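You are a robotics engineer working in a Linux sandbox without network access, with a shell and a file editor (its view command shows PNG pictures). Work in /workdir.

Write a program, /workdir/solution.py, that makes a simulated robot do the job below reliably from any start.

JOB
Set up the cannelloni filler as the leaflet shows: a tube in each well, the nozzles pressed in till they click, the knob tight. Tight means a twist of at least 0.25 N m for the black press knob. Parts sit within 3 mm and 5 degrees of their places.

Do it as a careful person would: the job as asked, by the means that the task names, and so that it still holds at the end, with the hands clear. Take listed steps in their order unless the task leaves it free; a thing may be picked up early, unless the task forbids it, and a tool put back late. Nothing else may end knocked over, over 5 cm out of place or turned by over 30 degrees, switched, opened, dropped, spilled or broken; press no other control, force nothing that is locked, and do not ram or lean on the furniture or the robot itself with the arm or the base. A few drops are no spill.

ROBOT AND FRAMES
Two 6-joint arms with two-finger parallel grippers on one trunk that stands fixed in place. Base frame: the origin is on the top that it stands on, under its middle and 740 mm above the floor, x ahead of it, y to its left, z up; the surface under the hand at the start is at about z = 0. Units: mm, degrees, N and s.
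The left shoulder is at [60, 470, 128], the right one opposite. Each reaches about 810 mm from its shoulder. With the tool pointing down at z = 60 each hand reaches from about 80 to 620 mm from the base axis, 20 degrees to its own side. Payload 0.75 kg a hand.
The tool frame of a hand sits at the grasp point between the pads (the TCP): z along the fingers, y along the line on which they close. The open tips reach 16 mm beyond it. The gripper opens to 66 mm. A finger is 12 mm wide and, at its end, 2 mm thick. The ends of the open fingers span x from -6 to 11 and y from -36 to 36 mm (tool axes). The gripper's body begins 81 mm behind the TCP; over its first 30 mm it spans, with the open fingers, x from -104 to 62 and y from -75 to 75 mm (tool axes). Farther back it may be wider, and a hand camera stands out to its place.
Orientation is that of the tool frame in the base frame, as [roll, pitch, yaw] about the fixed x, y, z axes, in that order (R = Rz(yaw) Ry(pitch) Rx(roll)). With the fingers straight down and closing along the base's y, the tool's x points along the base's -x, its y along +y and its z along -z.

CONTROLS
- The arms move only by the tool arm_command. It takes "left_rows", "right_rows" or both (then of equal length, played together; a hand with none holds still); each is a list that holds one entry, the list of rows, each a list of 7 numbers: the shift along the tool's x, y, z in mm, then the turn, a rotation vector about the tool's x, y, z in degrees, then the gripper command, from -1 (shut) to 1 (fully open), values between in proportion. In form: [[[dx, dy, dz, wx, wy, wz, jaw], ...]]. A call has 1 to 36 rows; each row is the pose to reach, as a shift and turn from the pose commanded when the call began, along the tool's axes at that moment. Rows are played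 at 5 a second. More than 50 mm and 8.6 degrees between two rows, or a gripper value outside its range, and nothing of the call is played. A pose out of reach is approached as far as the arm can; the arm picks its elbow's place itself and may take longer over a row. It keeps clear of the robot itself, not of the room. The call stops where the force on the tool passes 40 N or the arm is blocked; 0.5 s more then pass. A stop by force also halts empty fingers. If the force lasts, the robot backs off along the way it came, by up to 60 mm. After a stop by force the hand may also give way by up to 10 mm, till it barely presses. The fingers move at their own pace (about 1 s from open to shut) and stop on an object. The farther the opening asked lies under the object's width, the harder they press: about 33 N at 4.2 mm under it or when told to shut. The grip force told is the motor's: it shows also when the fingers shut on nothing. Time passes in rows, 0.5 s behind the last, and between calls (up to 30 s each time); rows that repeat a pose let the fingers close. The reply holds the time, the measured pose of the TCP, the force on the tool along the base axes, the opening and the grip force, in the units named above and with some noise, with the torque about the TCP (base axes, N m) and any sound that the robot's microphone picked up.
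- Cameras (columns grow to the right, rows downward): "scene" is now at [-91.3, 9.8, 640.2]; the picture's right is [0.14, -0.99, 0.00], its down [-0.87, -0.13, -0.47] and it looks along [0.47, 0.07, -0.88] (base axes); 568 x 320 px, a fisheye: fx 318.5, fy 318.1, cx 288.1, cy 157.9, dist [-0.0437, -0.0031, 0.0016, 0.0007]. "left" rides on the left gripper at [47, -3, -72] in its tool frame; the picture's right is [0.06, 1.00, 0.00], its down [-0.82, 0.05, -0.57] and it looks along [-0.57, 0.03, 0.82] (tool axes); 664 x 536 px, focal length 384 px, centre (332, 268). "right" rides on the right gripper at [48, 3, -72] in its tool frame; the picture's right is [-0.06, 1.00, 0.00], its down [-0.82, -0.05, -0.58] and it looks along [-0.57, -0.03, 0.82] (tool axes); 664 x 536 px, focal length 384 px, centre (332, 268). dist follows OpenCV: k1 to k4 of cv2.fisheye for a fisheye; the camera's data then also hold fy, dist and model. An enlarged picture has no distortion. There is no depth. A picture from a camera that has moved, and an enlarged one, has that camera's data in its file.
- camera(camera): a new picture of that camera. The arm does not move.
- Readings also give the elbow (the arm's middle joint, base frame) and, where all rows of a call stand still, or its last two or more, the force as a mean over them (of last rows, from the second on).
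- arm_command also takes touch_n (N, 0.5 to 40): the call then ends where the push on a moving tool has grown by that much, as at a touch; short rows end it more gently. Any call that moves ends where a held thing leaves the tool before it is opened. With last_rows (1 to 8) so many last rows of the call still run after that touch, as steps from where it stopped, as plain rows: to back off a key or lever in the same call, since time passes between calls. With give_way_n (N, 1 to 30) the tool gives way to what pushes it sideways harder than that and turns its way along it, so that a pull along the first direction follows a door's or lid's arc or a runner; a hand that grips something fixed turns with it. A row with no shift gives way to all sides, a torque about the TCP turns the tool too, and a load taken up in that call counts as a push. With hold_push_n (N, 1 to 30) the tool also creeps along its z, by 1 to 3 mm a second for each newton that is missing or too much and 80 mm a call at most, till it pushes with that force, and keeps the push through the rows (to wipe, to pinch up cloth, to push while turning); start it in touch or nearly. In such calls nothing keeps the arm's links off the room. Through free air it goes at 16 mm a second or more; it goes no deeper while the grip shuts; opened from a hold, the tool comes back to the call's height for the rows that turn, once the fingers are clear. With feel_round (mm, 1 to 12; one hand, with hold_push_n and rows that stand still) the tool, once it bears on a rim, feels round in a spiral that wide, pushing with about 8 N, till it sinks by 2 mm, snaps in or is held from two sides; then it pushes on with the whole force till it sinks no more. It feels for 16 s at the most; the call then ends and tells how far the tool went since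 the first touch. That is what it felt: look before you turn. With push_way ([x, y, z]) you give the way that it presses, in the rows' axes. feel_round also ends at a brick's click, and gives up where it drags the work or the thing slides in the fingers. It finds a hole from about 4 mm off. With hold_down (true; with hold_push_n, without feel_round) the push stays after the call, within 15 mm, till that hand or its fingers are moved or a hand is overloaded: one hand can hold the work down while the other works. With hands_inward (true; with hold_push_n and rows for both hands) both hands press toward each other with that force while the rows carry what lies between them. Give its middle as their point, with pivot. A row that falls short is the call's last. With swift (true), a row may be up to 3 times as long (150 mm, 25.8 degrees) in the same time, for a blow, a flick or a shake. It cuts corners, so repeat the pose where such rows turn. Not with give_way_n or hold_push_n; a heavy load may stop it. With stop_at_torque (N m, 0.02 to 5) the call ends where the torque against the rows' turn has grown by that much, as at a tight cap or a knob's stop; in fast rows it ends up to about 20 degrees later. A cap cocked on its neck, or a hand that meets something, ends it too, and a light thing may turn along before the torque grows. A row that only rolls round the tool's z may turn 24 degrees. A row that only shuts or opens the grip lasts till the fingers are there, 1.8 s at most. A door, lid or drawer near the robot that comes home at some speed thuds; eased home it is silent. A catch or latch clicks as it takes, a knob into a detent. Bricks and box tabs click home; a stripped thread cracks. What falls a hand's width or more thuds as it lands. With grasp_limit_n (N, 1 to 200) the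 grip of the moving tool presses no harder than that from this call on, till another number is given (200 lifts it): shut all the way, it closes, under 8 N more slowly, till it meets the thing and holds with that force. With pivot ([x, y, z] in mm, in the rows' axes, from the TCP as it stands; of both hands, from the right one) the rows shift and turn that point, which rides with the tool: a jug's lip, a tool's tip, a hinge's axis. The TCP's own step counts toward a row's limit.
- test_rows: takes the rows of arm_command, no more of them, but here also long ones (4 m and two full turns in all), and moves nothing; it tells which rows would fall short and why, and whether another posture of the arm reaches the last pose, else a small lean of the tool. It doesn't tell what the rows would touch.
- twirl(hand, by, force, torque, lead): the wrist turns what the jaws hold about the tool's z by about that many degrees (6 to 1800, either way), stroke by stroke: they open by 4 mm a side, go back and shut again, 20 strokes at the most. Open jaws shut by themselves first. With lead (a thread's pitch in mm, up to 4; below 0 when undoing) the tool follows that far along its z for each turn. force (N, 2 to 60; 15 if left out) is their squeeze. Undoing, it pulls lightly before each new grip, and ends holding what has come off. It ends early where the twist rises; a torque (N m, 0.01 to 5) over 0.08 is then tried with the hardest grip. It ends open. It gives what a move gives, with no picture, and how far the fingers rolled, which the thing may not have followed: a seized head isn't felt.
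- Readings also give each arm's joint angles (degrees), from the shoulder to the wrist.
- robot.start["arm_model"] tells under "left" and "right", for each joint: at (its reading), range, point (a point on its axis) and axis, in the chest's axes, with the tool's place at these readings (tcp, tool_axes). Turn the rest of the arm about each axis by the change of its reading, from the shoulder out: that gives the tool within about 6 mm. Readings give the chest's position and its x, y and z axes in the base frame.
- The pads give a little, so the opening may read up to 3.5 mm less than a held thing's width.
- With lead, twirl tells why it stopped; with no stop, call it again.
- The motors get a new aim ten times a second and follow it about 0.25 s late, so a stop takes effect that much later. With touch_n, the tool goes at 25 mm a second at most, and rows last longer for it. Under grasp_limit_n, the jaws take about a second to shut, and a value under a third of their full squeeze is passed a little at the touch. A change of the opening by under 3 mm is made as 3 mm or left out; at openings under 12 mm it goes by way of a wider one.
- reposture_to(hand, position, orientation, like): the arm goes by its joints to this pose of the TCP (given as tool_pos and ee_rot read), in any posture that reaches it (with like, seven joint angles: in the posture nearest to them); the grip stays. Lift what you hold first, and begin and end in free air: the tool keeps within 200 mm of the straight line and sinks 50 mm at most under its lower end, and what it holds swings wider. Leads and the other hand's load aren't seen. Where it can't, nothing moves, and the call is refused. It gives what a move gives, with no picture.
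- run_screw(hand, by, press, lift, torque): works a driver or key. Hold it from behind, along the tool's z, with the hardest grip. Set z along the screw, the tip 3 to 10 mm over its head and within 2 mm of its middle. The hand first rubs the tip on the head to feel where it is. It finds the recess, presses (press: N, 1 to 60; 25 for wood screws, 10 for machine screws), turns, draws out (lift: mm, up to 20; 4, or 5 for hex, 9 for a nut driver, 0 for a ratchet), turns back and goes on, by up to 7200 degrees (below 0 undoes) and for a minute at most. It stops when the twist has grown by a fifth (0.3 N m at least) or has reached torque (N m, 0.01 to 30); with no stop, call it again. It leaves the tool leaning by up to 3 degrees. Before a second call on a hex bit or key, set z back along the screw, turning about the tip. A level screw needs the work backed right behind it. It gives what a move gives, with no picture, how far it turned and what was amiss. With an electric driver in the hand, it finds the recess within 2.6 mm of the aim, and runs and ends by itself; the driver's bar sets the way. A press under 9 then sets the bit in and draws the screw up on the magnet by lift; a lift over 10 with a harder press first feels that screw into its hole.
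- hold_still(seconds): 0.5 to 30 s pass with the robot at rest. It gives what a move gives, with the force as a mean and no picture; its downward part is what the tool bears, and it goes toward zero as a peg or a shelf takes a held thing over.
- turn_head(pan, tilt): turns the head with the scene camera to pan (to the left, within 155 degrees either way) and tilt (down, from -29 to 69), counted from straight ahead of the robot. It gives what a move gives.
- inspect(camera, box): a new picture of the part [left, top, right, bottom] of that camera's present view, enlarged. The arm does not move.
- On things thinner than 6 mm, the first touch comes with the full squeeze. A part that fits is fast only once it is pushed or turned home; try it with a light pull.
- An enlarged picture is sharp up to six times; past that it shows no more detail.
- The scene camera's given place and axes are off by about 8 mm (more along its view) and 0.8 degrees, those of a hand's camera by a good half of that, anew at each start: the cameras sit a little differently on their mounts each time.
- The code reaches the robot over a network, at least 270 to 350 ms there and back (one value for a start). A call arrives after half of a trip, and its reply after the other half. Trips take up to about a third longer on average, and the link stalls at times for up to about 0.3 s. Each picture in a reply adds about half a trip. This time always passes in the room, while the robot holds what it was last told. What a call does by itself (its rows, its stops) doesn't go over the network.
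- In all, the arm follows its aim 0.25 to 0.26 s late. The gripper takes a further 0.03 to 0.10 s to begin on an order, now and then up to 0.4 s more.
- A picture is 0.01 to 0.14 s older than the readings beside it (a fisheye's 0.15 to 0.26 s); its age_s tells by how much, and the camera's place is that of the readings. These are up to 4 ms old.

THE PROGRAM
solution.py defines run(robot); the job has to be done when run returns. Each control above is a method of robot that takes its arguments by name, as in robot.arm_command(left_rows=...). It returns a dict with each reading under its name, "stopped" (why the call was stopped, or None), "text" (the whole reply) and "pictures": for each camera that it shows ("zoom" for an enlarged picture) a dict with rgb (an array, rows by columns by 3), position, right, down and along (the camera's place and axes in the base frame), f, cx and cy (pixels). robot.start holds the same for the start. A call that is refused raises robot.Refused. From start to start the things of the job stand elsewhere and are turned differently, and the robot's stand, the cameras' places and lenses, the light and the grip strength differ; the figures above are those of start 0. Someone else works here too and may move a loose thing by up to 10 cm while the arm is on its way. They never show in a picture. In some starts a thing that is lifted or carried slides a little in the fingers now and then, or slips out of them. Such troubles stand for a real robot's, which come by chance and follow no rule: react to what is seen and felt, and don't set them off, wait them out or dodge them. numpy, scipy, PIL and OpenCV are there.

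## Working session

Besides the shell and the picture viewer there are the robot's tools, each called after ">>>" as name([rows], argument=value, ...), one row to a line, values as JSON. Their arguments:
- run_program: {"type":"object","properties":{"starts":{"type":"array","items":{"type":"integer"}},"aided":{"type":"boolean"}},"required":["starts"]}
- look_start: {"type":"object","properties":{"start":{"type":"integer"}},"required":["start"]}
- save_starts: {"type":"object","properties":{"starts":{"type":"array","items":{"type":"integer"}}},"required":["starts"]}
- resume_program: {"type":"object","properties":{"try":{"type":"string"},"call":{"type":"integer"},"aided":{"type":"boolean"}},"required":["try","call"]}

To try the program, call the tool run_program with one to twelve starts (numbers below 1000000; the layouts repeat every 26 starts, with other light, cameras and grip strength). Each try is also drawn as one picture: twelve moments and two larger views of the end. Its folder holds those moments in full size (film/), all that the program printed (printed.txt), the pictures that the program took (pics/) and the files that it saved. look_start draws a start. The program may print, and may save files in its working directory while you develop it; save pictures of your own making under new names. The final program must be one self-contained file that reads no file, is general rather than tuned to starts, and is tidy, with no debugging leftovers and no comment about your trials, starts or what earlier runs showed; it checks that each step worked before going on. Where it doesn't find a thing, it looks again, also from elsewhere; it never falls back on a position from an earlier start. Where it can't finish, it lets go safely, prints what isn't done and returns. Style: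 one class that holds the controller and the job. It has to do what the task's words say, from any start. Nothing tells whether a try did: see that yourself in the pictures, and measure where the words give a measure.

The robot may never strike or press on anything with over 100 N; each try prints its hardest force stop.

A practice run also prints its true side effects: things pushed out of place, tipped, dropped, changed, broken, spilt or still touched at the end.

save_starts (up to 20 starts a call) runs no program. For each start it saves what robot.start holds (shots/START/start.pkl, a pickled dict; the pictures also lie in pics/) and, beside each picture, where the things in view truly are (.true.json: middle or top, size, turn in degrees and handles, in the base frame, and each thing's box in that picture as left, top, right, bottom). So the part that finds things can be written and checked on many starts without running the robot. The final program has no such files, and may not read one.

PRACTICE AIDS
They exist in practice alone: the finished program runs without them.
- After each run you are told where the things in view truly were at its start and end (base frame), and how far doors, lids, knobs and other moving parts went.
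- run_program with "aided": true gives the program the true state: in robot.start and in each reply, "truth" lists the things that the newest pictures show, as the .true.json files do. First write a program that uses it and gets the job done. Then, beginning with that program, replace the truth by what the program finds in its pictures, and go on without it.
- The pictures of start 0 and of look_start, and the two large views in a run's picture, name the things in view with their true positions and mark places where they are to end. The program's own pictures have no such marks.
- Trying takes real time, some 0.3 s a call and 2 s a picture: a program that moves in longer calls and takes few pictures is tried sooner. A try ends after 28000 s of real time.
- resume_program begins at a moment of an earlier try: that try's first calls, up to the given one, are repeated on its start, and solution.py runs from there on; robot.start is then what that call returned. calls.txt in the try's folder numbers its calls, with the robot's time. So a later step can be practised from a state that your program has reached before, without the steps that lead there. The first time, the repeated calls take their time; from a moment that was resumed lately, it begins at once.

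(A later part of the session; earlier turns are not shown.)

```bash
cd /workdir && cat src/5_job.py dev/tail.py
```

```text
    # ---- Planning how to take a part and where to put it.

    def slots(self, kind):
        """The thing that the kind of part is fitted to, and the free places in its frame."""
        seat = PARTS[kind].seat
        if kind in ('tube', 'sleeve', 'disc', 'knob', 'piston'):
            anchor = self.base
        else:
            anchor = next(thing for thing in self.things if thing.kind == 'disc')
            seat -= PARTS['disc'].seat
        places = [shift(x, y, seat) for x, y in (six(WELL_CIRCLE) if SHAPES[kind].count == 6 else [(0, 0)])]
        taken = [thing.pose[:2, 3] for thing in self.things if thing.kind == kind and thing.placed]
        return anchor, [place for place in places if all(norm((anchor.pose @ place)[:2, 3] - spot) > 20 for spot in taken)]

    def grips(self, kind, tilts):
        """Poses of the tool in the part's frame, by lean and by azimuth, and a cost for each lean."""
        part = PARTS[kind]
        sides = (1, -1) if part.aside else (1,)
        leans = [shift(0, side * part.aside, part.height) @ turn(Y, 180 + tilt) @ shift(*-PAD) for tilt in tilts for side in sides]
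        return turn(Z, AZIMUTHS) @ np.array(leans)[:, None], np.repeat(0.3 * np.arange(len(tilts)), len(sides))[:, None]

    def effort(self, arm, stages, opening):
        """A cost for going through the stages, each an array of tool poses: infinite where the arm can't."""
        q = self.solve(arm, np.array(stages))
        margin = joint_margin(q - arm.offset).min(0)
        room = np.where(margin > 0, 30.0, -1)
        for stage in q:
            free = room > 2
            if free.any():
                room[free] = np.minimum(room[free], self.clearance(arm, stage[free], opening)[0])
        return np.where(room > 2, 10 / room.clip(2, 12) + 6 / (margin.clip(0) + 3), np.inf)

    def pick_effort(self, arm, kind, tools):
        part = PARTS[kind]
        stages = [tools @ shift(z=-back) for back in (0, STANDOFF / 2, STANDOFF)] + [shift(z=25) @ tools]
        return self.effort(arm, stages, part.width + part.slack) + 6 * abs(tools[..., Z, Y])

    def place_effort(self, arm, kind, tools):
        part = PARTS[kind]
        heights = np.linspace(0, self.hover(kind), 2 + int(self.hover(kind) / 35))
        stages = [shift(z=height) @ tools for height in heights] + [tools @ shift(z=-30)]
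        return self.effort(arm, stages, part.width + 9)

    def hover(self, kind):
        """How high over its seat a part is held for the last look."""
        return ROD_TOP + 10 - PARTS[kind].seat if kind == 'barrel' else PARTS[kind].entry + 14 - PARTS[kind].seat

    def stances(self, kind, pose):
        """The poses that a part may be taken to have: some can go in with either end up."""
        if kind in ('tube', 'sleeve', 'barrel') and tilt_of(pose) > 45:
            middle = shift(*SHAPES[kind].middle)
            return [pose, pose @ middle @ turn(Y, 180) @ inverse(middle)]
        return [pose]

    def placements(self, kind):
        """For each arm and free place: the cost of each grip for putting the part there."""
        anchor, slots = self.slots(kind)
        grips, penalty = self.grips(kind, PARTS[kind].tilts)
        options = []
        for slot in slots:
            for arm in self.arms:
                cost = self.place_effort(arm, kind, self.seated(arm, kind, anchor.pose @ slot) @ grips) + penalty
                period = 6 if kind == 'disc' else 1
                cost = np.tile(cost.reshape(len(cost), -1, period).min(1), len(AZIMUTHS) // period)
                options.append(Record(arm=arm, slot=slot, cost=cost))
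        for option in options:
            ease = sum(np.isfinite(other.cost).any(1).sum() for other in options if other.slot is option.slot)
            option.cost = option.cost + 0.5 * ease
        return options

    def seated(self, arm, kind, pose):
        return pose

    def direct_plans(self, kind, pose, placements):
        """The ways to take a part at the pose straight to a place, each the best of its sort."""
        grips = self.grips(kind, PARTS[kind].tilts)[0]
        plans = []
        for stance in self.stances(kind, pose):
            for arm in self.arms:
                wanted = [option for option in placements if option.arm is arm and np.isfinite(option.cost).any()]
                picks = self.pick_effort(arm, kind, stance @ grips) if wanted else None
                for option in wanted:
                    cost = picks + option.cost
                    best = np.unravel_index(cost.argmin(), cost.shape)
                    if np.isfinite(cost[best]):
                        plans.append(Record(cost=cost[best], arm=arm, stance=stance, grip=grips[best], slot=option.slot, spot=None))
        return plans

    def free_spots(self, kind, thing):
        """Poses in which the part could be laid on the table, the roomiest within both arms' reach first."""
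        shape = SHAPES[kind]
        spots = np.stack(np.meshgrid(np.arange(110, 480, 30.0), np.arange(-390, 400, 30.0), [5.0]), -1).reshape(-1, 3)
        others = [(other.shape, other.pose) for other in self.things if other is not thing] + self.robot_parts([])
        room = np.min([distance(other, apply(inverse(pose), spots)) for other, pose in others], 0) - norm(shape.skin[:, :2], axis=1).max()
        merit = room.clip(None, 70) - 0.15 * np.max([norm(spots - shoulder(hand), axis=1) for hand in SIDE], 0)
        chosen = []
        for i in np.argsort(-merit):
            if room[i] > 25 and all(norm(spots[i] - spots[j]) > 55 for j in chosen):
                chosen.append(i)
        yaws = np.arange(0, 360, 45) if shape.rests[0][0] else [0]
        return [shift(*spots[i, :2]) @ resting(shape, shape.rests[0], yaw) for i in chosen[:14] for yaw in yaws]

    def relay_plan(self, thing, placements):
        """A way to lay the part where, and so that, it can then be taken straight to a place."""
        kind, home = thing.kind, thing.pose
        grips, penalty = self.grips(kind, RELAY_TILTS if tilt_of(home) > 45 else PARTS[kind].tilts + (20, 0))
        picks = [(arm, stance, self.pick_effort(arm, kind, stance @ grips) + penalty / 3)
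                 for arm in self.arms for stance in self.stances(kind, home)]
        picks = [pick for pick in picks if np.isfinite(pick[2]).any()]
        plans = []
        for spot in self.free_spots(kind, thing) if picks else []:
            thing.pose = spot
            onward = min((plan.cost for plan in self.direct_plans(kind, spot, placements)), default=np.inf)
            for arm, stance, cost in picks if np.isfinite(onward) else []:
                cost = cost + self.pick_effort(arm, kind, spot @ grips).min(1, keepdims=True) + onward
                best = np.unravel_index(cost.argmin(), cost.shape)
                if np.isfinite(cost[best]):
                    plans.append(Record(cost=cost[best], arm=arm, stance=stance, grip=grips[best], slot=None, spot=spot, thing=thing))
            if len(plans) >= 6:
                break
        thing.pose = home
        return min(plans, key=lambda plan: plan.cost, default=None)

    def plan(self, kind):
        placements = self.placements(kind)
        plans = []
        for thing in self.loose(kind):
            for plan in self.direct_plans(kind, thing.pose, placements):
                plan.thing = thing
                plans.append(plan)
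        plans = plans or [plan for plan in (self.relay_plan(thing, placements) for thing in self.loose(kind)) if plan]
        return min(plans, key=lambda plan: plan.cost, default=None)

    # ---- Taking a part.

    def look_round(self, arm, thing):
        """Measures a part and its neighbours from close by."""
        view = self.hand_view(arm)
        middle = apply(thing.pose, thing.shape.middle)
        fit = self.refit(view, thing, 5)
        if fit.share < 0.62 or fit.count < 35:
            self.forget(thing)
            area = (middle[:2, None] + [-110, 110]).ravel()
            self.discover([view], [thing.kind], area)
            raise RuntimeError('the %s is not where it was' % thing.kind)
        thing.pose = fit.pose
        for other in [other for kind in STEPS for other in self.loose(kind) if other is not thing]:
            if norm(other.pose[:3, 3] - middle) < 160 + other.shape.radius and self.shown(view, other) > 0.7:
                fit = self.refit(view, other, 4)
                if fit.share > 0.75 and fit.count > 40:
                    other.pose = fit.pose

    def pick(self, plan):
        arm, thing, part = plan.arm, plan.thing, PARTS[plan.thing.kind]
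        self.travel(arm, self.solve(arm, plan.stance @ plan.grip @ shift(z=-STANDOFF)), part.width + part.slack)
        believed = thing.pose
        self.look_round(arm, thing)
        stance = thing.pose @ inverse(believed) @ plan.stance
        if tilt_of(stance) < 45 and thing.kind != 'disc':
            stance = stance @ turn(Z, -untwist(inverse(plan.stance) @ stance)[5])
        spins = np.array([0, -4, 4, -8, 8, -14, 14, -20, 20] if thing.kind != 'disc' else [0, -3, 3])
        grips = turn(Z, spins) @ plan.grip
        cost = self.pick_effort(arm, thing.kind, stance @ grips) + 0.03 * abs(spins)
        if not np.isfinite(cost.min()):
            return False
        grip = grips[cost.argmin()]
        tool = stance @ grip
        self.trim(arm)
        if norm(apply(inverse(tool) @ self.tool(arm), PAD)[:2] - PAD[:2]) > 25:
            self.cross(arm, self.solve(arm, tool @ shift(z=-STANDOFF)))
        self.glide(arm, tool @ shift(z=-26))
        self.trim(arm)
        self.glide(arm, tool, 8.0)
        if norm(apply(self.tool(arm), PAD) - apply(tool, PAD)) > 7:
            raise RuntimeError('something is in the way of the fingers')
        self.settle(arm, PAD, apply(tool, PAD), 0.9, 1.3)
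        self.set_jaws(arm, 0.0, grasp_limit_n=part.force)
        if not self.holds(arm, thing):
            raise RuntimeError('the fingers missed the %s' % thing.kind)
        arm.held, arm.grip = thing, inverse(stance) @ self.tool(arm)
        arm.grip = arm.grip @ shift(y=apply(inverse(arm.grip), apply(grip, PAD))[Y])
        self.glide(arm, shift(z=25) @ self.tool(arm, arm.goal), 8.0)
        return True

    # ---- Putting a part down.

    def measure_grip(self, arm, view):
        """Finds how the held part sits in the fingers."""
        thing, tool = arm.held, self.tool(arm)
        fit = locate(self.without(view, thing), thing.shape, thing.pose, tool @ shift(*PAD), [2.5, 0.7, 2.5, 1.5, 5, 1.5], blur=1.2)
        if fit.share < 0.55:
            fit = locate(self.without(view, thing), thing.shape, thing.pose, tool @ shift(*PAD), [6, 1, 7, 4, 14, 4], blur=2.0, tries=6000)
        if fit.share > 0.5:
            thing.pose, arm.grip = fit.pose, inverse(fit.pose) @ tool
        return fit.share > 0.5

    def measure_anchor(self, view, anchor):
        """The pose of a part of the filler as this arm in this posture sees it."""
        sigma = [0.8, 0.8, 0.6, 0.15, 0.15, 0.2 if anchor is self.base else 1.5]
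        fit = refine(self.without(view, anchor), anchor.shape, anchor.pose, anchor.pose, sigma)
        return fit.pose if fit.share > 0.6 and fit.count > 40 else anchor.pose

    def put(self, arm, slot):
        """Fits the held part into its place."""
        thing = arm.held
        kind, part = thing.kind, PARTS[thing.kind]
        anchor, hover = self.slots(kind)[0], self.hover(kind)
        spins = turn(Z, np.arange(0, 360, 60 if kind == 'disc' else 5.0))
        slot = self.best_spin(arm, anchor.pose, slot @ spins)
        self.travel(arm, self.solve(arm, shift(z=hover) @ anchor.pose @ slot @ arm.grip))
        for attempt in range(5):
            view = self.hand_view(arm)
            self.measure_grip(arm, view)
            seat = self.measure_anchor(view, anchor) @ slot
            foot = inverse(arm.grip)[:3, 3]
            gate = shift(z=part.entry - part.seat + 4) @ seat
            self.trim(arm)
            self.glide(arm, gate @ arm.grip, 10.0)
            self.settle(arm, foot, gate[:3, 3])
            if self.insert(arm, seat):
                break
            self.glide(arm, shift(z=hover) @ seat @ arm.grip, 10.0)
        else:
            raise RuntimeError('the %s does not go in' % kind)
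        self.let_go(arm)
        thing.placed = True
        self.check(arm, thing, seat)

    def best_spin(self, arm, frame, places):
        cost = self.place_effort(arm, arm.held.kind, frame @ places @ arm.grip)
        if not np.isfinite(cost.min()):
            raise RuntimeError('the %s cannot be put in as it is held' % arm.held.kind)
        return places[cost.argmin()]

    def insert(self, arm, seat):
        """Lowers the held part from the gate to its seat, and tells whether it got there."""
        thing, part = arm.held, PARTS[arm.held.kind]
        foot, depth = inverse(arm.grip)[:3, 3], part.entry - part.seat
        heights = [max(depth - 7, 0)] if depth > 30 else [depth - 6]
        heights += list(np.linspace(heights[0], -1, 2 + int(heights[0] / 25))[1:])
        for k, height in enumerate(heights):
            if k == 0 or depth < 30:
                self.nudge(arm, foot, seat[:3, 3] + [0, 0, height])
            else:
                self.glide(arm, shift(z=height) @ seat @ arm.grip, 6.0)
            if apply(self.tool(arm), foot)[Z] - seat[Z, 3] > max(height, 0) + 3.5 and thing.kind != 'nozzle':
                return False
        if thing.kind == 'nozzle':
            return self.press(arm, seat)
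        self.measure_grip(arm, self.hand_view(arm))
        return thing.pose[Z, 3] - seat[Z, 3] < 5

    def press(self, arm, seat):
        foot = inverse(arm.grip)[:3, 3]
        for depth in range(3, 22, 3):
            self.nudge(arm, foot, seat[:3, 3] - [0, 0, depth])
            if 'click' in self.reply['text']:
                break
        self.nudge(arm, foot, seat[:3, 3])
        return True

    def let_go(self, arm, back=STANDOFF):
        thing = arm.held
        thing.pose, arm.held = self.tool(arm) @ inverse(arm.grip), None
        self.set_jaws(arm, PARTS[thing.kind].width + 9)
        self.glide(arm, self.tool(arm, arm.goal) @ shift(z=-back), 10.0)

    def check(self, arm, thing, seat):
        view = self.without(self.hand_view(arm), thing)
        fit = locate(view, thing.shape, seat, seat, [1.5, 1.5, 2.5, 1, 1, 2], blur=1.2)
        thing.pose = fit.pose
        if fit.share < 0.5 or norm(fit.change[:2]) > 4 or abs(fit.change[Z]) > 4:
            raise RuntimeError('the %s is not in its place' % thing.kind)

    def lay(self, arm, spot):
        """Sets the held part down on the table."""
        thing = arm.held
        places = spot @ turn(Z, AZIMUTHS)
        spot = places[self.pick_effort(arm, thing.kind, places @ arm.grip).argmin()]
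        self.travel(arm, self.solve(arm, shift(z=25) @ spot @ arm.grip))
        self.measure_grip(arm, self.hand_view(arm))
        middle = apply(inverse(arm.grip), thing.shape.middle)
        self.trim(arm)
        self.glide(arm, shift(z=8) @ spot @ arm.grip, 8.0)
        self.settle(arm, middle, apply(shift(z=8) @ spot, thing.shape.middle), 4.0, 1.5)
        self.nudge(arm, middle, apply(shift(z=-0.5) @ spot, thing.shape.middle))
        self.let_go(arm)
        middle = apply(thing.pose, thing.shape.middle)
        thing.pose = shift(*(middle - apply(spot, thing.shape.middle))[:2]) @ resting(thing.shape, thing.shape.rests[0], 0)
        thing.pose = shift(*(middle - apply(spot, thing.shape.middle))[:2]) @ spot

    # ---- The steps.

    def remaining(self, kind):
        return SHAPES[kind].count - sum(thing.kind == kind and thing.placed for thing in self.things)

    def advance(self, kind):
        """Brings one part to its place, or to where it can be taken better."""
        if not self.loose(kind):
            self.search(kind)
        plan = self.plan(kind)
        if not plan:
            raise RuntimeError('no way to take a %s' % kind)
        if self.pick(plan):
            if plan.slot is None:
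                self.lay(plan.arm, plan.spot)
            else:
                self.put(plan.arm, plan.slot)

    def work(self):
        self.prepare()
        self.assemble()

    def assemble(self):
        for kind in STEPS:
            while self.remaining(kind):
                self.advance(kind)


def run(robot):
    Filler(robot).work()


# ======== DEV ONLY
import os, pickle, time, traceback, re
np.set_printoptions(precision=1, suppress=True, linewidth=200)
DEV = Record(calls=0, n=0, log=None, truth={}, ctx='')
def say(*a):
    DEV.log.write('%3d %s\n' % (DEV.calls, ' '.join(str(x) for x in a))); DEV.log.flush()
class Proxy:
    def __init__(s, robot): s.r = robot; s.start = robot.start; s.Refused = robot.Refused; s.tape = open('tape.pkl', 'wb'); pickle.dump(robot.start, s.tape)
    def __getattr__(s, name):
        def call(**kw):
            r = getattr(s.r, name)(**kw); DEV.calls += 1
            pickle.dump((DEV.calls, name, kw, r), s.tape); s.tape.flush()
            extra = [l for l in r['text'].split('\n') if not re.match(r'(time|left_|right_|chest|head pan|taken$|.* joints allow|.* times; it has)', l)]
            if extra or r['stopped']: say('  TEXT', name, r['stopped'], ' | '.join(extra)[:600])
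            if r.get('truth'): DEV.truth = r['truth']
            return r
        return call
def name_of(shape): return next((k for k in SHAPES if SHAPES[k] is shape), 'fingers')
def overlay(view, shape, fit, guess, tag):
    im = (255 * (view.rgb / 255.) ** .75).astype(np.uint8)
    for pose, c, r in ((guess, (255, 255, 0), 0), (fit.pose, (255, 0, 255), 1)):
        for u in project(view, apply(pose, outline(view, shape, pose)[:, :3]))[0]: cv2.circle(im, tuple(int(x) for x in u.round()), r, c, -1)
    DEV.n += 1; label = '%03d_%d_%s_%s' % (DEV.calls, DEV.n, tag, name_of(shape))
    cv2.putText(im, '%s %.2f %d' % (label, fit.share, fit.count), (4, im.shape[0] - 8), 0, .6, (255, 255, 0), 2)
    cv2.imwrite('ov/%s.jpg' % label, im[..., ::-1])
    say('  fit', tag, name_of(shape), 'share %.2f n %d' % (fit.share, fit.count), fit.change)
def _wrap_fit(f):
    def g(view, shape, guess, *a, **k):
        fit = f(view, shape, guess, *a, **k); who = traceback.extract_stack()[-2].name
        if who not in ('<genexpr>', 'sightings', 'locate') and not (who == 'refit' and view.rgb.shape[0] == 568): overlay(view, shape, fit, guess, who)
        return fit
    return g
locate, refine = _wrap_fit(locate), _wrap_fit(refine)
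class Dev(Filler):
    def send(self, arm, orders, **o):
        before = arm.order
        try: super().send(arm, orders, **o)
        finally:
            h = arm.hand; who = [f.name for f in traceback.extract_stack()[-6:-1] if f.name not in ('follow', 'send', '_')][-2:]
            say('/'.join(who), h[0], len(orders), 'pad', apply(self.tool(arm), PAD), 'err', apply(self.tool(arm), PAD) - apply(self.tool(arm, arm.goal), PAD), 'dq', np.array2string(self.joints(arm) - arm.goal, precision=2),
                'F', np.array(self.reply[h + '_ft_force']), 'w', self.width(arm), self.reply[h + '_finger_force'])
            pickle.dump(dict(call=DEV.calls, hand=h, who=who, before=before, order=arm.order, read=self.reading(arm), way=arm.way, held=arm.held and arm.held.kind,
                             wrench=self.reply[h + '_ft_force'] + self.reply[h + '_wrist_torque']), DEV.servo); DEV.servo.flush()
    def calibrate(self):
        super().calibrate()
        if self.evidence: a = self.evidence[-1].arm; say('  calib', self.base.pose[:2, 3], a.offset, a.stand, untwist(inverse(CAMERA_MOUNT[a.hand]) @ a.mount))
    def plan(self, kind):
        t = time.process_time(); p = super().plan(kind)
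        say('PLAN', kind, '%.1fs' % (time.process_time() - t), p and (p.arm.hand, p.thing.pose[:3, 3], 'tilt %.0f' % (180 - tilt_of(p.grip)), 'cost %.1f' % p.cost, 'slot' if p.slot is not None else 'RELAY', (p.slot if p.slot is not None else p.spot)[:3, 3]))
        return p
    def survey(self, views=None):
        v = super().survey(views); say('SURVEY', *['%s%s' % (t.kind[:3], apply(t.pose, t.shape.middle).round().astype(int)) for t in self.things if not t.placed]); return v
    def advance(self, kind):
        d = dict(vars(self)); d.pop('robot'); d.pop('reply')
        things = [t.shape for t in self.things]
        for t in self.things: t.shape = None
        pickle.dump(d, open('ck/%d.pkl' % DEV.calls, 'wb'))
        for t, s in zip(self.things, things): t.shape = s
        say('ADVANCE', kind, 'cpu %.0f' % time.process_time(), 'wall %.0f' % (time.time() - DEV.t0))
        super().advance(kind)
def run(robot):
    os.makedirs('ov', exist_ok=True); os.makedirs('ck', exist_ok=True); DEV.log = open('log.txt', 'w'); DEV.servo = open('servo.pkl', 'wb'); DEV.t0 = time.time()
    job = Dev(Proxy(robot))
    try:
        if RESUME:
            vars(job).update(pickle.load(open('/workdir/runs/%s/ck/%d.pkl' % RESUME, 'rb'))); DEV.calls = RESUME[1]
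            for t in job.things: t.shape = SHAPES[t.kind]
            job.prepare = lambda: None
        job.work()
    except Exception:
        say(traceback.format_exc()); print('FAILED at call', DEV.calls, traceback.format_exc().split('\n')[-2])
    print('placed', sum(t.placed for t in job.things), 'cpu %.0f wall %.0f' % (time.process_time(), time.time() - DEV.t0))
```

```bash
cd /workdir && cat dev/build.sh && cat src/1_geometry.py && cat dev/replay.py dev/util.py && ls runs
```

```text
#!/bin/bash
# build.sh final | dev [run_dir call] ; EXTRA = python appended in dev builds
cd /workdir; cat src/[1-9]_*.py > solution.py
if [ "$1" = dev ]; then cat dev/tail.py >> solution.py
  if [ -n "$2" ]; then echo "RESUME = ('$2', $3)" >> solution.py; else echo "RESUME = None" >> solution.py; fi
  echo "$EXTRA" >> solution.py
fi
python -c "import ast;ast.parse(open('/workdir/solution.py').read())" && wc -l solution.py
"""Sets up the cannelloni filler as its leaflet shows.

The head camera finds the parts. Pictures of the filler's base calibrate both arms and their
cameras. Each part is then looked at from close by, picked up, measured in the grip, put in its
place and checked there. Lengths are in mm, angles in degrees, and poses are 4 x 4 matrices.
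"""
from types import SimpleNamespace as Record

import cv2
import numpy as np
from scipy.spatial import ConvexHull
from scipy.spatial.transform import Rotation

X, Y, Z = 0, 1, 2
norm = np.linalg.norm


# ---- Poses. All of these also take stacks of their arguments.

def shift(x=0.0, y=0.0, z=0.0):
    offset = np.stack(np.broadcast_arrays(x, y, z), -1)
    pose = np.tile(np.eye(4), offset.shape[:-1] + (1, 1))
    pose[..., :3, 3] = offset
    return pose


def turn(axis, angle):
    angle = np.radians(np.asarray(angle, float))
    pose = np.tile(np.eye(4), angle.shape + (1, 1))
    i, j = (axis + 1) % 3, (axis + 2) % 3
    pose[..., i, i] = pose[..., j, j] = np.cos(angle)
    pose[..., j, i], pose[..., i, j] = np.sin(angle), -np.sin(angle)
    return pose


def inverse(pose):
    return np.linalg.inv(pose)


def twist(vector):
    """The pose given by a shift and a rotation vector."""
    vector = np.array(vector, float)
    pose = shift(vector[..., 0], vector[..., 1], vector[..., 2])
    pose[..., :3, :3] = Rotation.from_rotvec(vector[..., 3:], degrees=True).as_matrix()
    return pose


def untwist(pose):
    rotation = Rotation.from_matrix(pose[..., :3, :3]).as_rotvec(degrees=True)
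    return np.concatenate([pose[..., :3, 3], rotation], -1)


def apply(pose, points):
    moved = np.atleast_2d(points) @ pose[..., :3, :3].swapaxes(-1, -2) + pose[..., None, :3, 3]
    return moved if np.ndim(points) > 1 else moved[..., 0, :]


def tilt_of(pose):
    return np.degrees(np.arccos(np.clip(pose[..., 2, 2], -1, 1)))


# ---- The arms.

SIDE = {'left': -1.0, 'right': 1.0}
UPPER_ARM, FOREARM, HAND = np.array([59.6, 0.0, 300.0]), 300.0, 199.65
JOINT_RANGE = np.array([[-100, 100], [-60, 68], [20, 165], [-110, 110], [15, 122], [-171, 171]], float)
CAMERA_MOUNT = {'left': twist([47.2, -2.3, -70.5, -28.15, -26.45, 83.65]),
                'right': twist([47.1, 3.7, -71.8, -26.9, -28.55, 90.2])}
PAD = np.array([2.5, 0.0, 12.0])  # where the fingers touch what they hold, in the tool frame
FULL_OPENING = 66.0


def shoulder(hand):
    return np.array([60.0, -470.0 * SIDE[hand], 128.0])


def links(hand, q):
    """Poses of the upper arm, the forearm, the wrist and the tool at the joint angles q."""
    side = SIDE[hand]
    upper = shift(*shoulder(hand)) @ turn(Z, side * q[..., 0]) @ turn(Y, q[..., 1])
    fore = upper @ shift(*UPPER_ARM) @ turn(Y, q[..., 2])
    wrist = fore @ shift(z=FOREARM) @ turn(Z, side * q[..., 3]) @ turn(Y, q[..., 4])
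    return upper, fore, wrist, wrist @ turn(Z, side * q[..., 5]) @ shift(z=HAND)


def forward(hand, q):
    return links(hand, q)[3]


def backward(hand, tool):
    """Joint angles for a pose of the tool. Out of reach they are those of a straight arm."""
    side, length = SIDE[hand], norm(UPPER_ARM)
    w = tool[..., :3, 3] - HAND * tool[..., :3, 2] - shoulder(hand)
    yaw = np.degrees(np.arctan2(w[..., 1], w[..., 0]))
    bend = np.arccos(np.clip(((w * w).sum(-1) - length ** 2 - FOREARM ** 2) / (2 * length * FOREARM), -1, 1))
    pitch = np.arctan2(np.hypot(w[..., 0], w[..., 1]), w[..., 2]) \
        - np.arctan2(FOREARM * np.sin(bend), length + FOREARM * np.cos(bend))
    crank = np.arctan2(UPPER_ARM[0], UPPER_ARM[2])
    q2, q3 = np.degrees(pitch - crank), np.degrees(bend + crank)
    m = (turn(Z, yaw) @ turn(Y, q2 + q3)).swapaxes(-1, -2) @ tool
    q4 = np.degrees(np.arctan2(m[..., 1, 2], m[..., 0, 2]))
    q6 = np.degrees(np.arctan2(m[..., 2, 1], -m[..., 2, 0]))
    return np.stack([side * yaw, q2, q3, side * q4, tilt_of(m), side * q6], -1)


def joint_margin(q):
    return np.minimum(q - JOINT_RANGE[:, 0], JOINT_RANGE[:, 1] - q).min(-1)


def gravity_load(hand, q):
    """The torque (N m) that the arm's own weight puts on each joint."""
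    def energy(q):
        upper, fore, wrist, _ = links(hand, q)
        return 9.81e-3 * (0.8 * apply(upper, 0.6 * UPPER_ARM) + 0.7 * apply(fore, [0, 0, 150])
                          + 0.8 * apply(wrist, [0, 0, 90]))[..., Z]
    q = q[..., None, :]
    return (energy(q - 0.5 * np.eye(6)) - energy(q + 0.5 * np.eye(6))) / np.radians(1)


# ---- Shapes. Each has edges for the cameras, and solids that hide things and can be hit.

def circle(r, z, x=0.0, y=0.0, lobe=0.0):
    count = int(np.clip(2 * r, 24, 96)) if not lobe else 64
    a = (np.arange(count) + 0.5) * 2 * np.pi / count
    radius, slope = r + lobe * np.cos(8 * a), -8 * lobe * np.sin(8 * a)
    out, round_ = np.c_[np.cos(a), np.sin(a), 0 * a], np.c_[-np.sin(a), np.cos(a), 0 * a]
    return np.c_[[x, y, z] + radius[:, None] * out, round_ + (slope / radius)[:, None] * out]


def line(a, b, count):
    a, b = np.array(a, float), np.array(b, float)
    t = (np.arange(count)[:, None] + 0.5) / count
    return np.c_[a + t * (b - a), np.tile((b - a) / norm(b - a), (count, 1))]


def loop(corners, count):
    return np.vstack([line(a, b, count) for a, b in zip(corners, np.roll(corners, -1, 0))])


def six(r):
    return [(r * np.cos(k * np.pi / 3), r * np.sin(k * np.pi / 3)) for k in range(6)]


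def box(x0, x1, y0, y1, z0, z1):
    return np.array([(x, y, z) for z in (z0, z1) for x, y in ((x0, y0), (x1, y0), (x1, y1), (x0, y1))], float)


def make_shape(edges=(), cones=(), solids=(), hulls=(), **traits):
    """cones: (x, y, z0, r0, z1, r1); solids: rings (x, y, r_in, r_out, z0, z1); hulls: their corners."""
    skin = [np.array(corners, float) for corners in hulls]
    for x, y, _, r, z0, z1 in solids:
        heights = np.linspace(z0, z1, 2 + int((z1 - z0) / 20))
        skin += [circle(r, z, x, y)[::3, :3] for z in heights]
    skin = np.vstack(skin)
    middle = (skin.min(0) + skin.max(0)) / 2
    traits.setdefault('middle', np.array([0, 0, middle[Z]]))
    return Record(edges=np.vstack([np.zeros((0, 6)), *edges]), cones=cones, skin=skin, centre=middle,
                  radius=norm(skin - middle, axis=1).max(), solids=np.array(solids, float).reshape(-1, 6),
                  hulls=[np.unique(ConvexHull(c).equations.round(6), axis=0) for c in hulls], **traits)


def pipe(r_in, r_out, height, **traits):
    return make_shape([circle(r, z) for r in (r_in, r_out) for z in (0, height)],
                      [(0, 0, 0, r_out, height, r_out)], [(0, 0, r_in, r_out, 0, height)], **traits)


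def distance(shape, points):
    """How far the points, given in the shape's frame, lie outside it."""
    x, y, r_in, r_out, z0, z1 = shape.solids.T[:, :, None]
    r = np.hypot(points[:, X] - x, points[:, Y] - y)
    across = np.maximum(r - r_out, np.where(r_in > 0, r_in - r, -r_out))
    along = np.maximum(z0 - points[:, Z], points[:, Z] - z1)
    gaps = np.where((across > 0) & (along > 0), np.hypot(across, along), np.maximum(across, along))
    return np.vstack([gaps] + [(points @ h[:, :3].T + h[:, 3]).max(1) for h in shape.hulls]).min(0)


def hides(shape, points, eye, grow):
    """Which of the points the shape, grown a little, hides from the eye (all in its frame)."""
    ray = eye - points
    ray[abs(ray) < 1e-6] = 1e-6
    x, y, r_in, r_out, z0, z1 = shape.solids.T[:, :, None]
    a, b = (z0 - grow - points[:, Z]) / ray[:, Z], (z1 + grow - points[:, Z]) / ray[:, Z]
    t0, t1 = np.maximum(np.minimum(a, b), 0), np.minimum(np.maximum(a, b), 1)
    dx, dy = points[:, X] - x, points[:, Y] - y
    nearest = np.clip(-(dx * ray[:, X] + dy * ray[:, Y]) / (ray[:, X] ** 2 + ray[:, Y] ** 2), t0, t1)
    r0, r1, r_min = (np.hypot(dx + t * ray[:, X], dy + t * ray[:, Y]) for t in (t0, t1, nearest))
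    hidden = ((t1 > t0) & (r_min < r_out + grow) & (np.maximum(r0, r1) > r_in - grow)).any(0)
    for planes in shape.hulls:
        speed = ray @ planes[:, :3].T
        t = (grow - planes[:, 3] - points @ planes[:, :3].T) / np.where(abs(speed) < 1e-9, 1e-9, speed)
        hidden |= np.where(speed < 0, t, 0).max(1).clip(0) < np.where(speed >= 0, t, 1).min(1).clip(None, 1)
    return hidden


FINGER_TIP = np.array([(x, y, 17) for x in (-3, 7.5) for y in (0, 2.5)]
                      + [(x, y, -20) for x in (-16, 15) for y in (3.6, 18)])
FINGER_ROOT = np.vstack([FINGER_TIP[4:], [(x, y, z) for x, z in ((-33, -45), (27, -40), (-33, -70), (25, -70))
                                          for y in (5, 26)]])


def fingers(opening):
    edges, hulls = [], []
    for side in (-1, 1):
        def put(points):
            return (np.array(points) + [0, opening / 2, 0]) * [1, side, 1]
        edges += [line(*put([(7.15, 1.63, 17.93), (14.89, 17.82, -20)]), 24),
                  line(*put([(1.84, -0.1, 16.9), (-1.81, -0.13, 16.88)]), 6),
                  line(*put([(-2.79, -0.02, 15.77), (-15.79, 3.62, -20)]), 24)]
        hulls += [put(FINGER_TIP), put(FINGER_ROOT)]
    return make_shape(edges, hulls=hulls)


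WELL_CIRCLE, WELL_TOP, ROD_TOP = 50.0, 28.1, 197.0
BLOCK = box(-46, 46, -67.5, 67.5, 0, 35)
SHEET = apply(turn(Y, 30.4), box(0, 4, -211.5, 211.5, 0, 302))

# colour: as the cameras see it. count: how many there are. spin: the turn about its axis after
# which it looks the same (0: any). rests: the ways it can lie, as the axis' tilt and the middle's height.
SHAPES = {
    'base': make_shape(
        [circle(r, WELL_TOP, x, y) for x, y in six(WELL_CIRCLE) for r in (16.4, 19.6)]
        + [circle(87.9, 12.3), circle(89.75, 9.6), circle(89.75, 0)],
        [(x, y, 17, 19.6, WELL_TOP, 19.6) for x, y in six(WELL_CIRCLE)],
        [(x, y, 16.4, 19.6, 12.3, WELL_TOP) for x, y in six(WELL_CIRCLE)]
        + [(0, 0, 0, 89.75, 0, 9.6), (0, 0, 0, 87.9, 0, 12.3), (0, 0, 0, 8, 12, 147), (0, 0, 0, 5, 147, ROD_TOP)],
        colour='blue', count=1, spin=60, rests=[(0, 20)], middle=np.array([0, 0, 20.0]),
        marks=np.array([(x, y, 24) for x, y in six(33) + six(67)])),
    'leaflet': make_shape(
        [line(SHEET[0], SHEET[3], 60), line(SHEET[0], SHEET[4], 60), line(SHEET[3], SHEET[7], 60)],
        hulls=[np.vstack([SHEET, SHEET * [1, 1, 0]])], colour='pale', count=1, spin=360, rests=[(0, 0)],
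        middle=np.zeros(3), marks=apply(turn(Y, 30.4), [(0, y, 20) for y in range(-195, 200, 30)])),
    'block': make_shape(
        [loop(BLOCK[4:], 16), loop(BLOCK[:4], 10)] + [circle(8.7, 35, x, y)[::2] for x in (-25, 25) for y in (-45.5, 0, 45.5)],
        hulls=[BLOCK], colour='pale', count=1, spin=180, rests=[(0, 17.5)],
        marks=np.array([(x, y, 35) for x in (-40, 0, 40) for y in (-60, -23, 23, 60)])),
    'disc': make_shape(
        [circle(78, 0), circle(78, 15), circle(72, 15), circle(16, 30), loop([(x, y, 30) for x, y in six(8.3)], 4)]
        + [circle(8.35, 8, x, y) for x, y in six(WELL_CIRCLE)], [(0, 0, 0, 78, 15, 78)],
        [(0, 0, 7.2, 78, 0, 8), (0, 0, 72, 78, 0, 15), (0, 0, 7.2, 16, 0, 30)],
        colour='pale', count=1, spin=60, rests=[(0, 15)],
        marks=np.array([(x, y, 8) for x, y in six(30) + six(68)])),
    'piston': make_shape(
        [circle(66, 0), circle(66, 8), circle(15, 40), circle(5.6, 40)], [(0, 0, 0, 66, 8, 66), (0, 0, 10, 15, 40, 15)],
        [(0, 0, 5.6, 66, 0, 8), (0, 0, 5.6, 15, 0, 40)], colour='blue', count=1, spin=0, rests=[(0, 20)],
        marks=np.array([(x, y, 8) for x, y in six(25) + six(58)])),
    'barrel': make_shape(
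        [circle(r, z) for r, z in ((66.8, 55), (71, 55), (71, 0))], [], [(0, 0, 66.8, 71, 0, 55)],
        colour='pale', count=1, spin=0, rests=[(0, 27.5), (90, 71)], marks=circle(69, 54)[::6, :3], clear=True),
    'tube': pipe(11.55, 14, 90, colour='pale', count=6, spin=0, rests=[(0, 45), (90, 14)],
                 marks=np.array([(x, y, z) for x, y in six(7)[::2] for z in (8, 30, 50, 70)])),
    'sleeve': pipe(8.7, 14, 96, colour='black', count=1, spin=0, rests=[(0, 48), (90, 14)],
                   marks=np.array([(x, y, z) for x, y in six(7)[::2] for z in (8, 35, 60, 88)])),
    'nozzle': make_shape(
        [circle(5.5, 0), circle(12, 28), circle(12, 42), circle(8, 43)],
        [(0, 0, 0, 5.5, 18, 8.2), (0, 0, 18, 8.2, 28, 8.2), (0, 0, 28, 12, 42, 12)],
        [(0, 0, 4, 5.5, 0, 9), (0, 0, 4, 6.8, 9, 18), (0, 0, 4, 8.2, 18, 28), (0, 0, 8, 12, 28, 42.5)],
        colour='red', count=6, spin=0, rests=[(77, 10.3), (180, 21.5)], middle=np.array([0, 0, 21.5]),
        marks=np.array([(x, y, z) for r, z in ((2, 4), (4, 14), (5, 24), (9, 36)) for x, y in six(r)[::2]])),
    'knob': make_shape(
        [circle(19.8, 19, lobe=1.1), circle(19.8, 0, lobe=1.1), circle(4.6, 19)], [], [(0, 0, 4.6, 19.6, 0, 19)],
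        colour='black', count=1, spin=45, rests=[(0, 9.5)],
        marks=np.array([(x, y, z) for x, y in six(13) for z in (4, 16)])),
}
ARM_BASE = make_shape(solids=[(0, 0, 0, 75, 0, 160), (0, 0, 0, 108, 0, 22)], hulls=[box(-220, 0, -60, 60, 0, 70)])
ARM_LINKS = [make_shape(hulls=[box(*size)]) for size in
             ((-35, 75, -38, 38, -30, 335), (-35, 35, -35, 35, -30, 335), (-45, 45, -45, 45, 0, 70), (-130, 65, -80, 80, -135, 18))]
HEAD_POLE = make_shape(solids=[(0, 0, 0, 52, 0, 70)],
                       hulls=[np.vstack([box(-25, 25, -22, 22, 0, 1), box(-150, -85, -22, 22, 540, 541)])])


def stuffed(*size):
    """Balls (x, y, z, radius) that fill a box, with its corners."""
    corners = box(*size)
    r = np.ptp(corners, axis=0).min() / 2
    axes = [np.linspace(a + r, b - r, 1 + int(np.ceil((b - a - 2 * r) / (1.3 * r)))) for a, b in zip(size[::2], size[1::2])]
    centres = np.stack(np.meshgrid(*axes), -1).reshape(-1, 3)
    return np.vstack([np.c_[centres, np.full(len(centres), r)], np.c_[corners, np.zeros(8)]])


def hand_balls(opening):
    """The gripper with its camera and wrist as balls in the tool frame."""
    ends = [np.vstack([end, (end[:2] + end[2:]) / 2]) for end in (FINGER_TIP[:4], FINGER_TIP[4:])]
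    tip = np.vstack([ends[0] + t * (ends[1] - ends[0]) for t in (0, 0.15, 0.3, 0.5, 0.75, 1)] + [FINGER_ROOT[4:]])
    finger = np.vstack([np.c_[tip, np.zeros(len(tip))], [(x, 15, z, 11) for x in (-20, -3, 14) for z in (-40, -58)]])
    finger = finger + [0, opening / 2, 0, 0]
    return np.vstack([finger, finger * [1, -1, 1, 1], stuffed(-35, 27, -78, 78, -105, -72), stuffed(37, 62, -11, 11, -90, -66),
                      stuffed(-104, -35, -25, 25, -125, -81), stuffed(-130, -35, -25, 25, -145, -100),
                      [(-12, 0, z, 42) for z in (-125, -160, -200)]])


def through(waypoints, count):
    """Samples of the straight pieces between waypoints, count to a piece."""
    pieces = [np.linspace(a, b, count + 1)[1:] for a, b in zip(waypoints, waypoints[1:])]
    return np.vstack([waypoints[0], *pieces])
"replay.py run_dir [upto]: runs the current dev build against the recorded replies, in /tmp/replay"
import sys,pickle,os,shutil
def tape(run):
    f=open('/workdir/runs/%s/tape.pkl'%run,'rb')
    try:
        while True: yield pickle.load(f)
    except EOFError: return
if __name__=='__main__':
    T=tape(sys.argv[1])
    class R:
        start=next(T);Refused=type('Refused',(Exception,),{})
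        def __getattr__(s,name):
            def call(**kw):
                n,nm,k,r=next(T)
                if nm!=name or (len(sys.argv)>2 and n>int(sys.argv[2])): print('diverged/ended at',n,nm,name);sys.stdout.flush();os._exit(0)
                return r
            return call
    shutil.rmtree('/tmp/replay',ignore_errors=True);os.makedirs('/tmp/replay');os.chdir('/tmp/replay');sys.path.insert(0,'/workdir')
    import solution;solution.run(R())
import numpy as np, cv2, pickle, glob, json
from PIL import Image
np.set_printoptions(precision=2,suppress=True,linewidth=200)
def sheet(ims,cols,name,scale=1.0):
    ims=[cv2.resize(i,None,fx=scale,fy=scale,interpolation=cv2.INTER_AREA if scale<1 else cv2.INTER_CUBIC) if scale!=1 else i for i in ims]
    H=max(i.shape[0] for i in ims);W=max(i.shape[1] for i in ims)
    rows=(len(ims)+cols-1)//cols
    out=np.zeros((H*rows,W*cols,3),np.uint8)
    for k,i in enumerate(ims):
        if i.ndim==2: i=np.dstack([i]*3)
        out[k//cols*H:k//cols*H+i.shape[0],k%cols*W:k%cols*W+i.shape[1]]=i
    Image.fromarray(out).save('/workdir/v/'+name+'.png')
def load(run): return pickle.load(open(glob.glob(f'/workdir/runs/{run:03d}_*')[0]+'/log.pkl','rb'))
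002_start1
003_start0
004_start0
005_start0
006_start0
007_start0
008_start0
009_start0
009_start1
009_start10
009_start11
009_start2
009_start3
009_start4
009_start5
009_start6
009_start7
009_start8
009_start9
010_start0
010_start10
011_start0
```

```bash
cd /workdir && bash dev/build.sh dev
```

```text
1379 solution.py
```

>>> run_program(starts=[0,10], aided=true)

```text
start 0: the program ran to its end; ended at 168 s after 58 calls; force stops 0; side effects: none; picture: runs/012_start0/film.png
truly, at the start (base frame, mm): cannelloni tube middle [188.0, 134.0, 45.0], turned 156.0 degrees; cannelloni tube middle [390.0, 163.0, 45.0], turned -98.0 degrees; cannelloni tube middle [125.0, 296.0, 45.0], turned -52.0 degrees; cannelloni tube middle [295.0, 418.0, 45.0], turned -144.0 degrees; cannelloni tube middle [296.0, 527.0, 45.0], turned 85.0 degrees; cannelloni tube middle [188.0, 242.0, 45.0], turned 108.0 degrees; black spacer sleeve middle [163.0, -34.0, 48.0], turned 61.0 degrees; white nozzle disc middle [412.0, 295.0, 15.0], turned -95.0 degrees; clear barrel middle [286.0, -401.0, 28.0], turned 29.0 degrees; blue piston middle [435.0, -215.0, 20.0], turned -89.0 degrees; red nozzle middle [108.0, -78.0, 10.0], turned 87.0 degrees; red nozzle middle [486.0, -81.0, 10.0], turned -120.0 degrees; red nozzle middle [483.0, -431.0, 10.0], turned 107.0 degrees; red nozzle middle [554.0, -361.0, 10.0], turned -42.0 degrees; red nozzle middle [303.0, -271.0, 10.0], turned -156.0 degrees; red nozzle middle [181.0, -185.0, 10.0], turned -56.0 degrees
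truly, at the end (base frame, mm): cannelloni tube middle [325.0, -41.0, 59.0], turned 158.0 degrees; cannelloni tube middle [390.0, 163.0, 45.0], turned -98.0 degrees; cannelloni tube middle [125.0, 296.0, 45.0], turned -52.0 degrees; cannelloni tube middle [295.0, 418.0, 45.0], turned -144.0 degrees; cannelloni tube middle [296.0, 527.0, 45.0], turned 85.0 degrees; cannelloni tube middle [188.0, 242.0, 45.0], turned 108.0 degrees; black spacer sleeve middle [163.0, -34.0, 48.0], turned 61.0 degrees; white nozzle disc middle [412.0, 295.0, 15.0], turned -95.0 degrees; clear barrel middle [286.0, -401.0, 28.0], turned 29.0 degrees; blue piston middle [435.0, -215.0, 20.0], turned -89.0 degrees; red nozzle middle [108.0, -78.0, 10.0], turned 87.0 degrees; red nozzle middle [486.0, -81.0, 10.0], turned -120.0 degrees; red nozzle middle [483.0, -431.0, 10.0], turned 107.0 degrees; red nozzle middle [554.0, -361.0, 10.0], turned -42.0 degrees; red nozzle middle [303.0, -271.0, 10.0], turned -156.0 degrees; red nozzle middle [181.0, -185.0, 10.0], turned -56.0 degrees
FAILED at call 57 Refused: row 1 steps farther than a row can; nothing moved
placed 1 cpu 33 wall 149

start 10: the program ran to its end; ended at 274 s after 124 calls; force stops 0; side effects: can tube3 is still touched; picture: runs/012_start10/film.png
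truly, at the start (base frame, mm): cannelloni tube middle [250.0, 121.0, 45.0], turned 70.0 degrees; cannelloni tube middle [408.0, 51.0, 45.0], turned -21.0 degrees; cannelloni tube middle [387.0, 353.0, 45.0], turned 83.0 degrees; cannelloni tube middle [258.0, 182.0, 45.0], turned 24.0 degrees; cannelloni tube middle [449.0, -20.0, 45.0], turned 12.0 degrees; cannelloni tube middle [110.0, 86.0, 45.0], turned 10.0 degrees; black spacer sleeve middle [167.0, -179.0, 48.0], turned 132.0 degrees; white nozzle disc middle [416.0, 210.0, 15.0], turned 15.0 degrees; clear barrel middle [236.0, -539.0, 28.0], turned 89.0 degrees; blue piston middle [446.0, -273.0, 20.0], turned -96.0 degrees; red nozzle middle [301.0, -409.0, 10.0], turned -47.0 degrees; red nozzle middle [271.0, 33.0, 10.0], turned -9.0 degrees; red nozzle middle [16.0, -249.0, 10.0], turned -111.0 degrees; red nozzle middle [147.0, -251.0, 10.0], turned 140.0 degrees; red nozzle middle [334.0, -254.0, 10.0], turned 114.0 degrees; red nozzle middle [112.0, -128.0, 10.0], turned 171.0 degrees
truly, at the end (base frame, mm): cannelloni tube middle [369.0, -65.0, 59.0], turned 148.0 degrees; cannelloni tube middle [325.0, -39.0, 59.0], turned -81.0 degrees; cannelloni tube middle [387.0, 353.0, 45.0], turned 83.0 degrees; cannelloni tube middle [258.0, 183.0, 72.0], turned 24.0 degrees; cannelloni tube middle [324.0, -140.0, 59.0], turned 56.0 degrees; cannelloni tube middle [369.0, -115.0, 59.0], turned 1.0 degrees; black spacer sleeve middle [167.0, -179.0, 48.0], turned 132.0 degrees; white nozzle disc middle [416.0, 210.0, 15.0], turned 15.0 degrees; clear barrel middle [236.0, -539.0, 28.0], turned 89.0 degrees; blue piston middle [446.0, -273.0, 20.0], turned -96.0 degrees; red nozzle middle [301.0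, -409.0, 10.0], turned -47.0 degrees; red nozzle middle [271.0, 33.0, 10.0], turned -9.0 degrees; red nozzle middle [16.0, -249.0, 10.0], turned -111.0 degrees; red nozzle middle [147.0, -251.0, 10.0], turned 140.0 degrees; red nozzle middle [334.0, -254.0, 10.0], turned 114.0 degrees; red nozzle middle [112.0, -128.0, 10.0], turned 171.0 degrees
FAILED at call 123 Refused: row 3 steps farther than a row can; nothing moved
placed 4 cpu 40 wall 267
```

```bash
cd /workdir && grep -n -A200 ADVANCE runs/012_start0/log.txt | cut -c1-230 | head -70
```

```text
51: 36 ADVANCE tube cpu 30 wall 101
52- 36 PLAN tube 0.8s ('right', array([181.4, 132.5,  -0.1]), 'tilt 30', 'cost 5.9', 'slot', array([-25. , -43.3,  12.3]))
53- 37 travel/cross r 12 pad [186.5 109.6 115. ] err [-2.5 -1.7  0.1] dq [ 0.19 -0.41  0.64 -0.02 -0.1  -0.07] F [-4.  -8.9 -1.6] w 43.9 0.0
54- 38   fit refit tube share 0.99 n 121 [1.6 0.8 0.4 0.3 0.2 0.4]
55- 39 pick/glide r 4 pad [189.9 122.6 100.1] err [2.3 1.9 1.3] dq [-0.17  0.09 -0.23  0.17 -0.4  -0.29] F [-1.1 -4.6  1.2] w 43.9 0.1
56- 40 pick/glide r 6 pad [183.7 131.2  74.2] err [ 0.6 -1.9 -2.2] dq [-0.1   0.06  0.17 -0.11  0.27 -0.1 ] F [ -3.1 -10.1  -0.8] w 43.9 0.1
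57- 41 settle/nudge r 3 pad [183.7 134.4  77.4] err [0.6 1.3 0.5] dq [ 0.04  0.24 -0.55 -0.28  0.19  0.6 ] F [ -3.1 -10.5  -1.5] w 43.9 0.1
58- 42 settle/nudge r 3 pad [183.2 133.7  76.3] err [-0.1  0.6 -0.1] dq [ 0.01  0.15 -0.26  0.01  0.12  0.06] F [ 4.6 12.8 -1.4] w 43.9 0.1
59- 43 pick/set_jaws r 3 pad [181.2 131.7  76. ] err [-2.  -2.  -0.3] dq [ 0.11 -0.37  0.66  0.07 -0.04  0.14] F [-1.4 -1.7 -0.3] w 26.2 5.7
60- 44 pick/glide r 6 pad [181.4 131.6  98.4] err [-1.8 -2.1 -2.9] dq [ 0.12 -0.3   1.    0.04 -0.44 -0.09] F [ 0.3  0.3 -4.1] w 25.9 6.1
61- 45 travel/cross r 18 pad [320.3 -41.8 120.1] err [ 0.5 -0.4  2.4] dq [-0.18 -0.06 -0.3   0.18  0.5  -0.28] F [1.7 1.4 4.1] w 25.9 5.6
62- 46   fit measure_grip tube share 0.84 n 62 [-1.2  0.   1.1  0.3  0.1  0.2]
63- 46   fit measure_anchor base share 0.94 n 329 [ 0.1  0.3  0.3  0.1 -0.   0.1]
64- 47 put/glide r 4 pad [319.1 -39.3 108.5] err [-0.6  1.5 -0.9] dq [ 0.18  0.21 -0.14  0.01 -0.11  0.26] F [1.6 0.2 1.8] w 25.9 5.6
65- 48 settle/nudge r 3 pad [320.  -40.4 108.3] err [ 0.2  0.4 -1.1] dq [ 0.07 -0.02  0.25 -0.05 -0.5   0.01] F [ 7.9  7.2 -0.5] w 25.9 5.0
66- 49 insert/nudge r 5 pad [320.4 -40.6 102.5] err [-0.  -0.6  3.1] dq [-0.12 -0.53  0.35  0.27 -0.19 -0.43] F [-1.3 -1.7  1.8] w 25.9 5.9
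67- 50 insert/nudge r 5 pad [320.6 -40.7  88.1] err [-0.8 -1.9 -0.5] dq [-0.16 -0.28  0.62  0.28 -0.16 -0.52] F [-5.2 -4.9 -1.1] w 25.9 5.8
68- 51   fit measure_grip tube share 0.67 n 33 [-0.4  0.1  0.7 -0.3  0.2 -0.1]
69- 52 let_go/set_jaws r 3 pad [321.6 -40.2  88.8] err [ 0.2 -1.4  0.2] dq [-0.17 -0.23  0.39  0.18 -0.15 -0.47] F [-5.5 -5.9 -1.1] w 37.0 0.0
70- 53 let_go/glide r 7 pad [330.1 -60.  125.5] err [-1.4 -2.  -2.6] dq [-0.14  0.01  0.51  0.23  0.12 -0.12] F [ 0.4  0.1 -4.9] w 37.0 0.0
71- 54   fit check tube share 1.00 n 98 [-1.9 -0.7 -1.5  0.3  0.3  0. ]
72: 54 ADVANCE tube cpu 32 wall 137
73- 54 PLAN tube 0.6s ('right', array([383.7, 163.2,  -0. ]), 'tilt 38', 'cost 6.9', 'slot', array([ 25. , -43.3,  12.3]))
74- 56 travel/cross r 55 pad [369.3 148.5 144.6] err [ 3.3  6.5 33.2] dq [  0.13  10.13 -27.05   1.86  19.99  -1.98] F [-1.1 -1.9  1.7] w 43.9 0.1
75- 57   fit refit tube share 0.99 n 120 [ 1.2  0.3 -0.4 -0.   0.   0. ]
76- 57 pick/cross r 6 pad [369.3 148.5 144.6] err [ 2.1  6.1 33.6] dq [  0.22   9.86 -26.61   1.76  19.83  -1.81] F [-1.1 -1.9  1.7] w 43.9 0.1
77- 57 Traceback (most recent call last):
78-  File "solution.py", line 1374, in run
79-    job.work()
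80-    ~~~~~~~~^^
81-  File "solution.py", line 1294, in work
82-    self.assemble()
83-    ~~~~~~~~~~~~~^^
84-  File "solution.py", line 1299, in assemble
85-    self.advance(kind)
86-    ~~~~~~~~~~~~^^^^^^
87-  File "solution.py", line 1365, in advance
88-    super().advance(kind)
89-    ~~~~~~~~~~~~~~~^^^^^^
90-  File "solution.py", line 1286, in advance
91-    if self.pick(plan):
92-       ~~~~~~~~~^^^^^^
93-  File "solution.py", line 1152, in pick
94-    self.cross(arm, self.solve(arm, tool @ shift(z=-STANDOFF)))
95-    ~~~~~~~~~~^^^^^^^^^^^^^^^^^^^^^^^^^^^^^^^^^^^^^^^^^^^^^^^^^
96-  File "solution.py", line 734, in cross
97-    self.follow(arm, waypoints, 42.0)
98-    ~~~~~~~~~~~^^^^^^^^^^^^^^^^^^^^^^
99-  File "solution.py", line 623, in follow
100-    self.send(arm, self.order_for(arm, path, np.array(ways)) + arm.bias, **options)
101-    ~~~~~~~~~^^^^^^^^^^^^^^^^^^^^^^^^^^^^^^^^^^^^^^^^^^^^^^^^^^^^^^^^^^^^^^^^^^^^^^
102-  File "solution.py", line 1342, in send
103-    try: super().send(arm, orders, **o)
104-         ~~~~~~~~~~~~^^^^^^^^^^^^^^^^^^
105-  File "solution.py", line 595, in send
106-    self.reply = self.robot.arm_command(**{arm.hand + '_rows': [rows]}, **options)
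107-                 ~~~~~~~~~~~~~~~~~~~~~~^^^^^^^^^^^^^^^^^^^^^^^^^^^^^^^^^^^^^^^^^^^
108-  File "solution.py", line 1316, in call
109-    r = getattr(s.r, name)(**kw); DEV.calls += 1
112-           ~~~~~~~~~~~~^^
115-Refused: row 1 steps farther than a row can; nothing moved
116-
```

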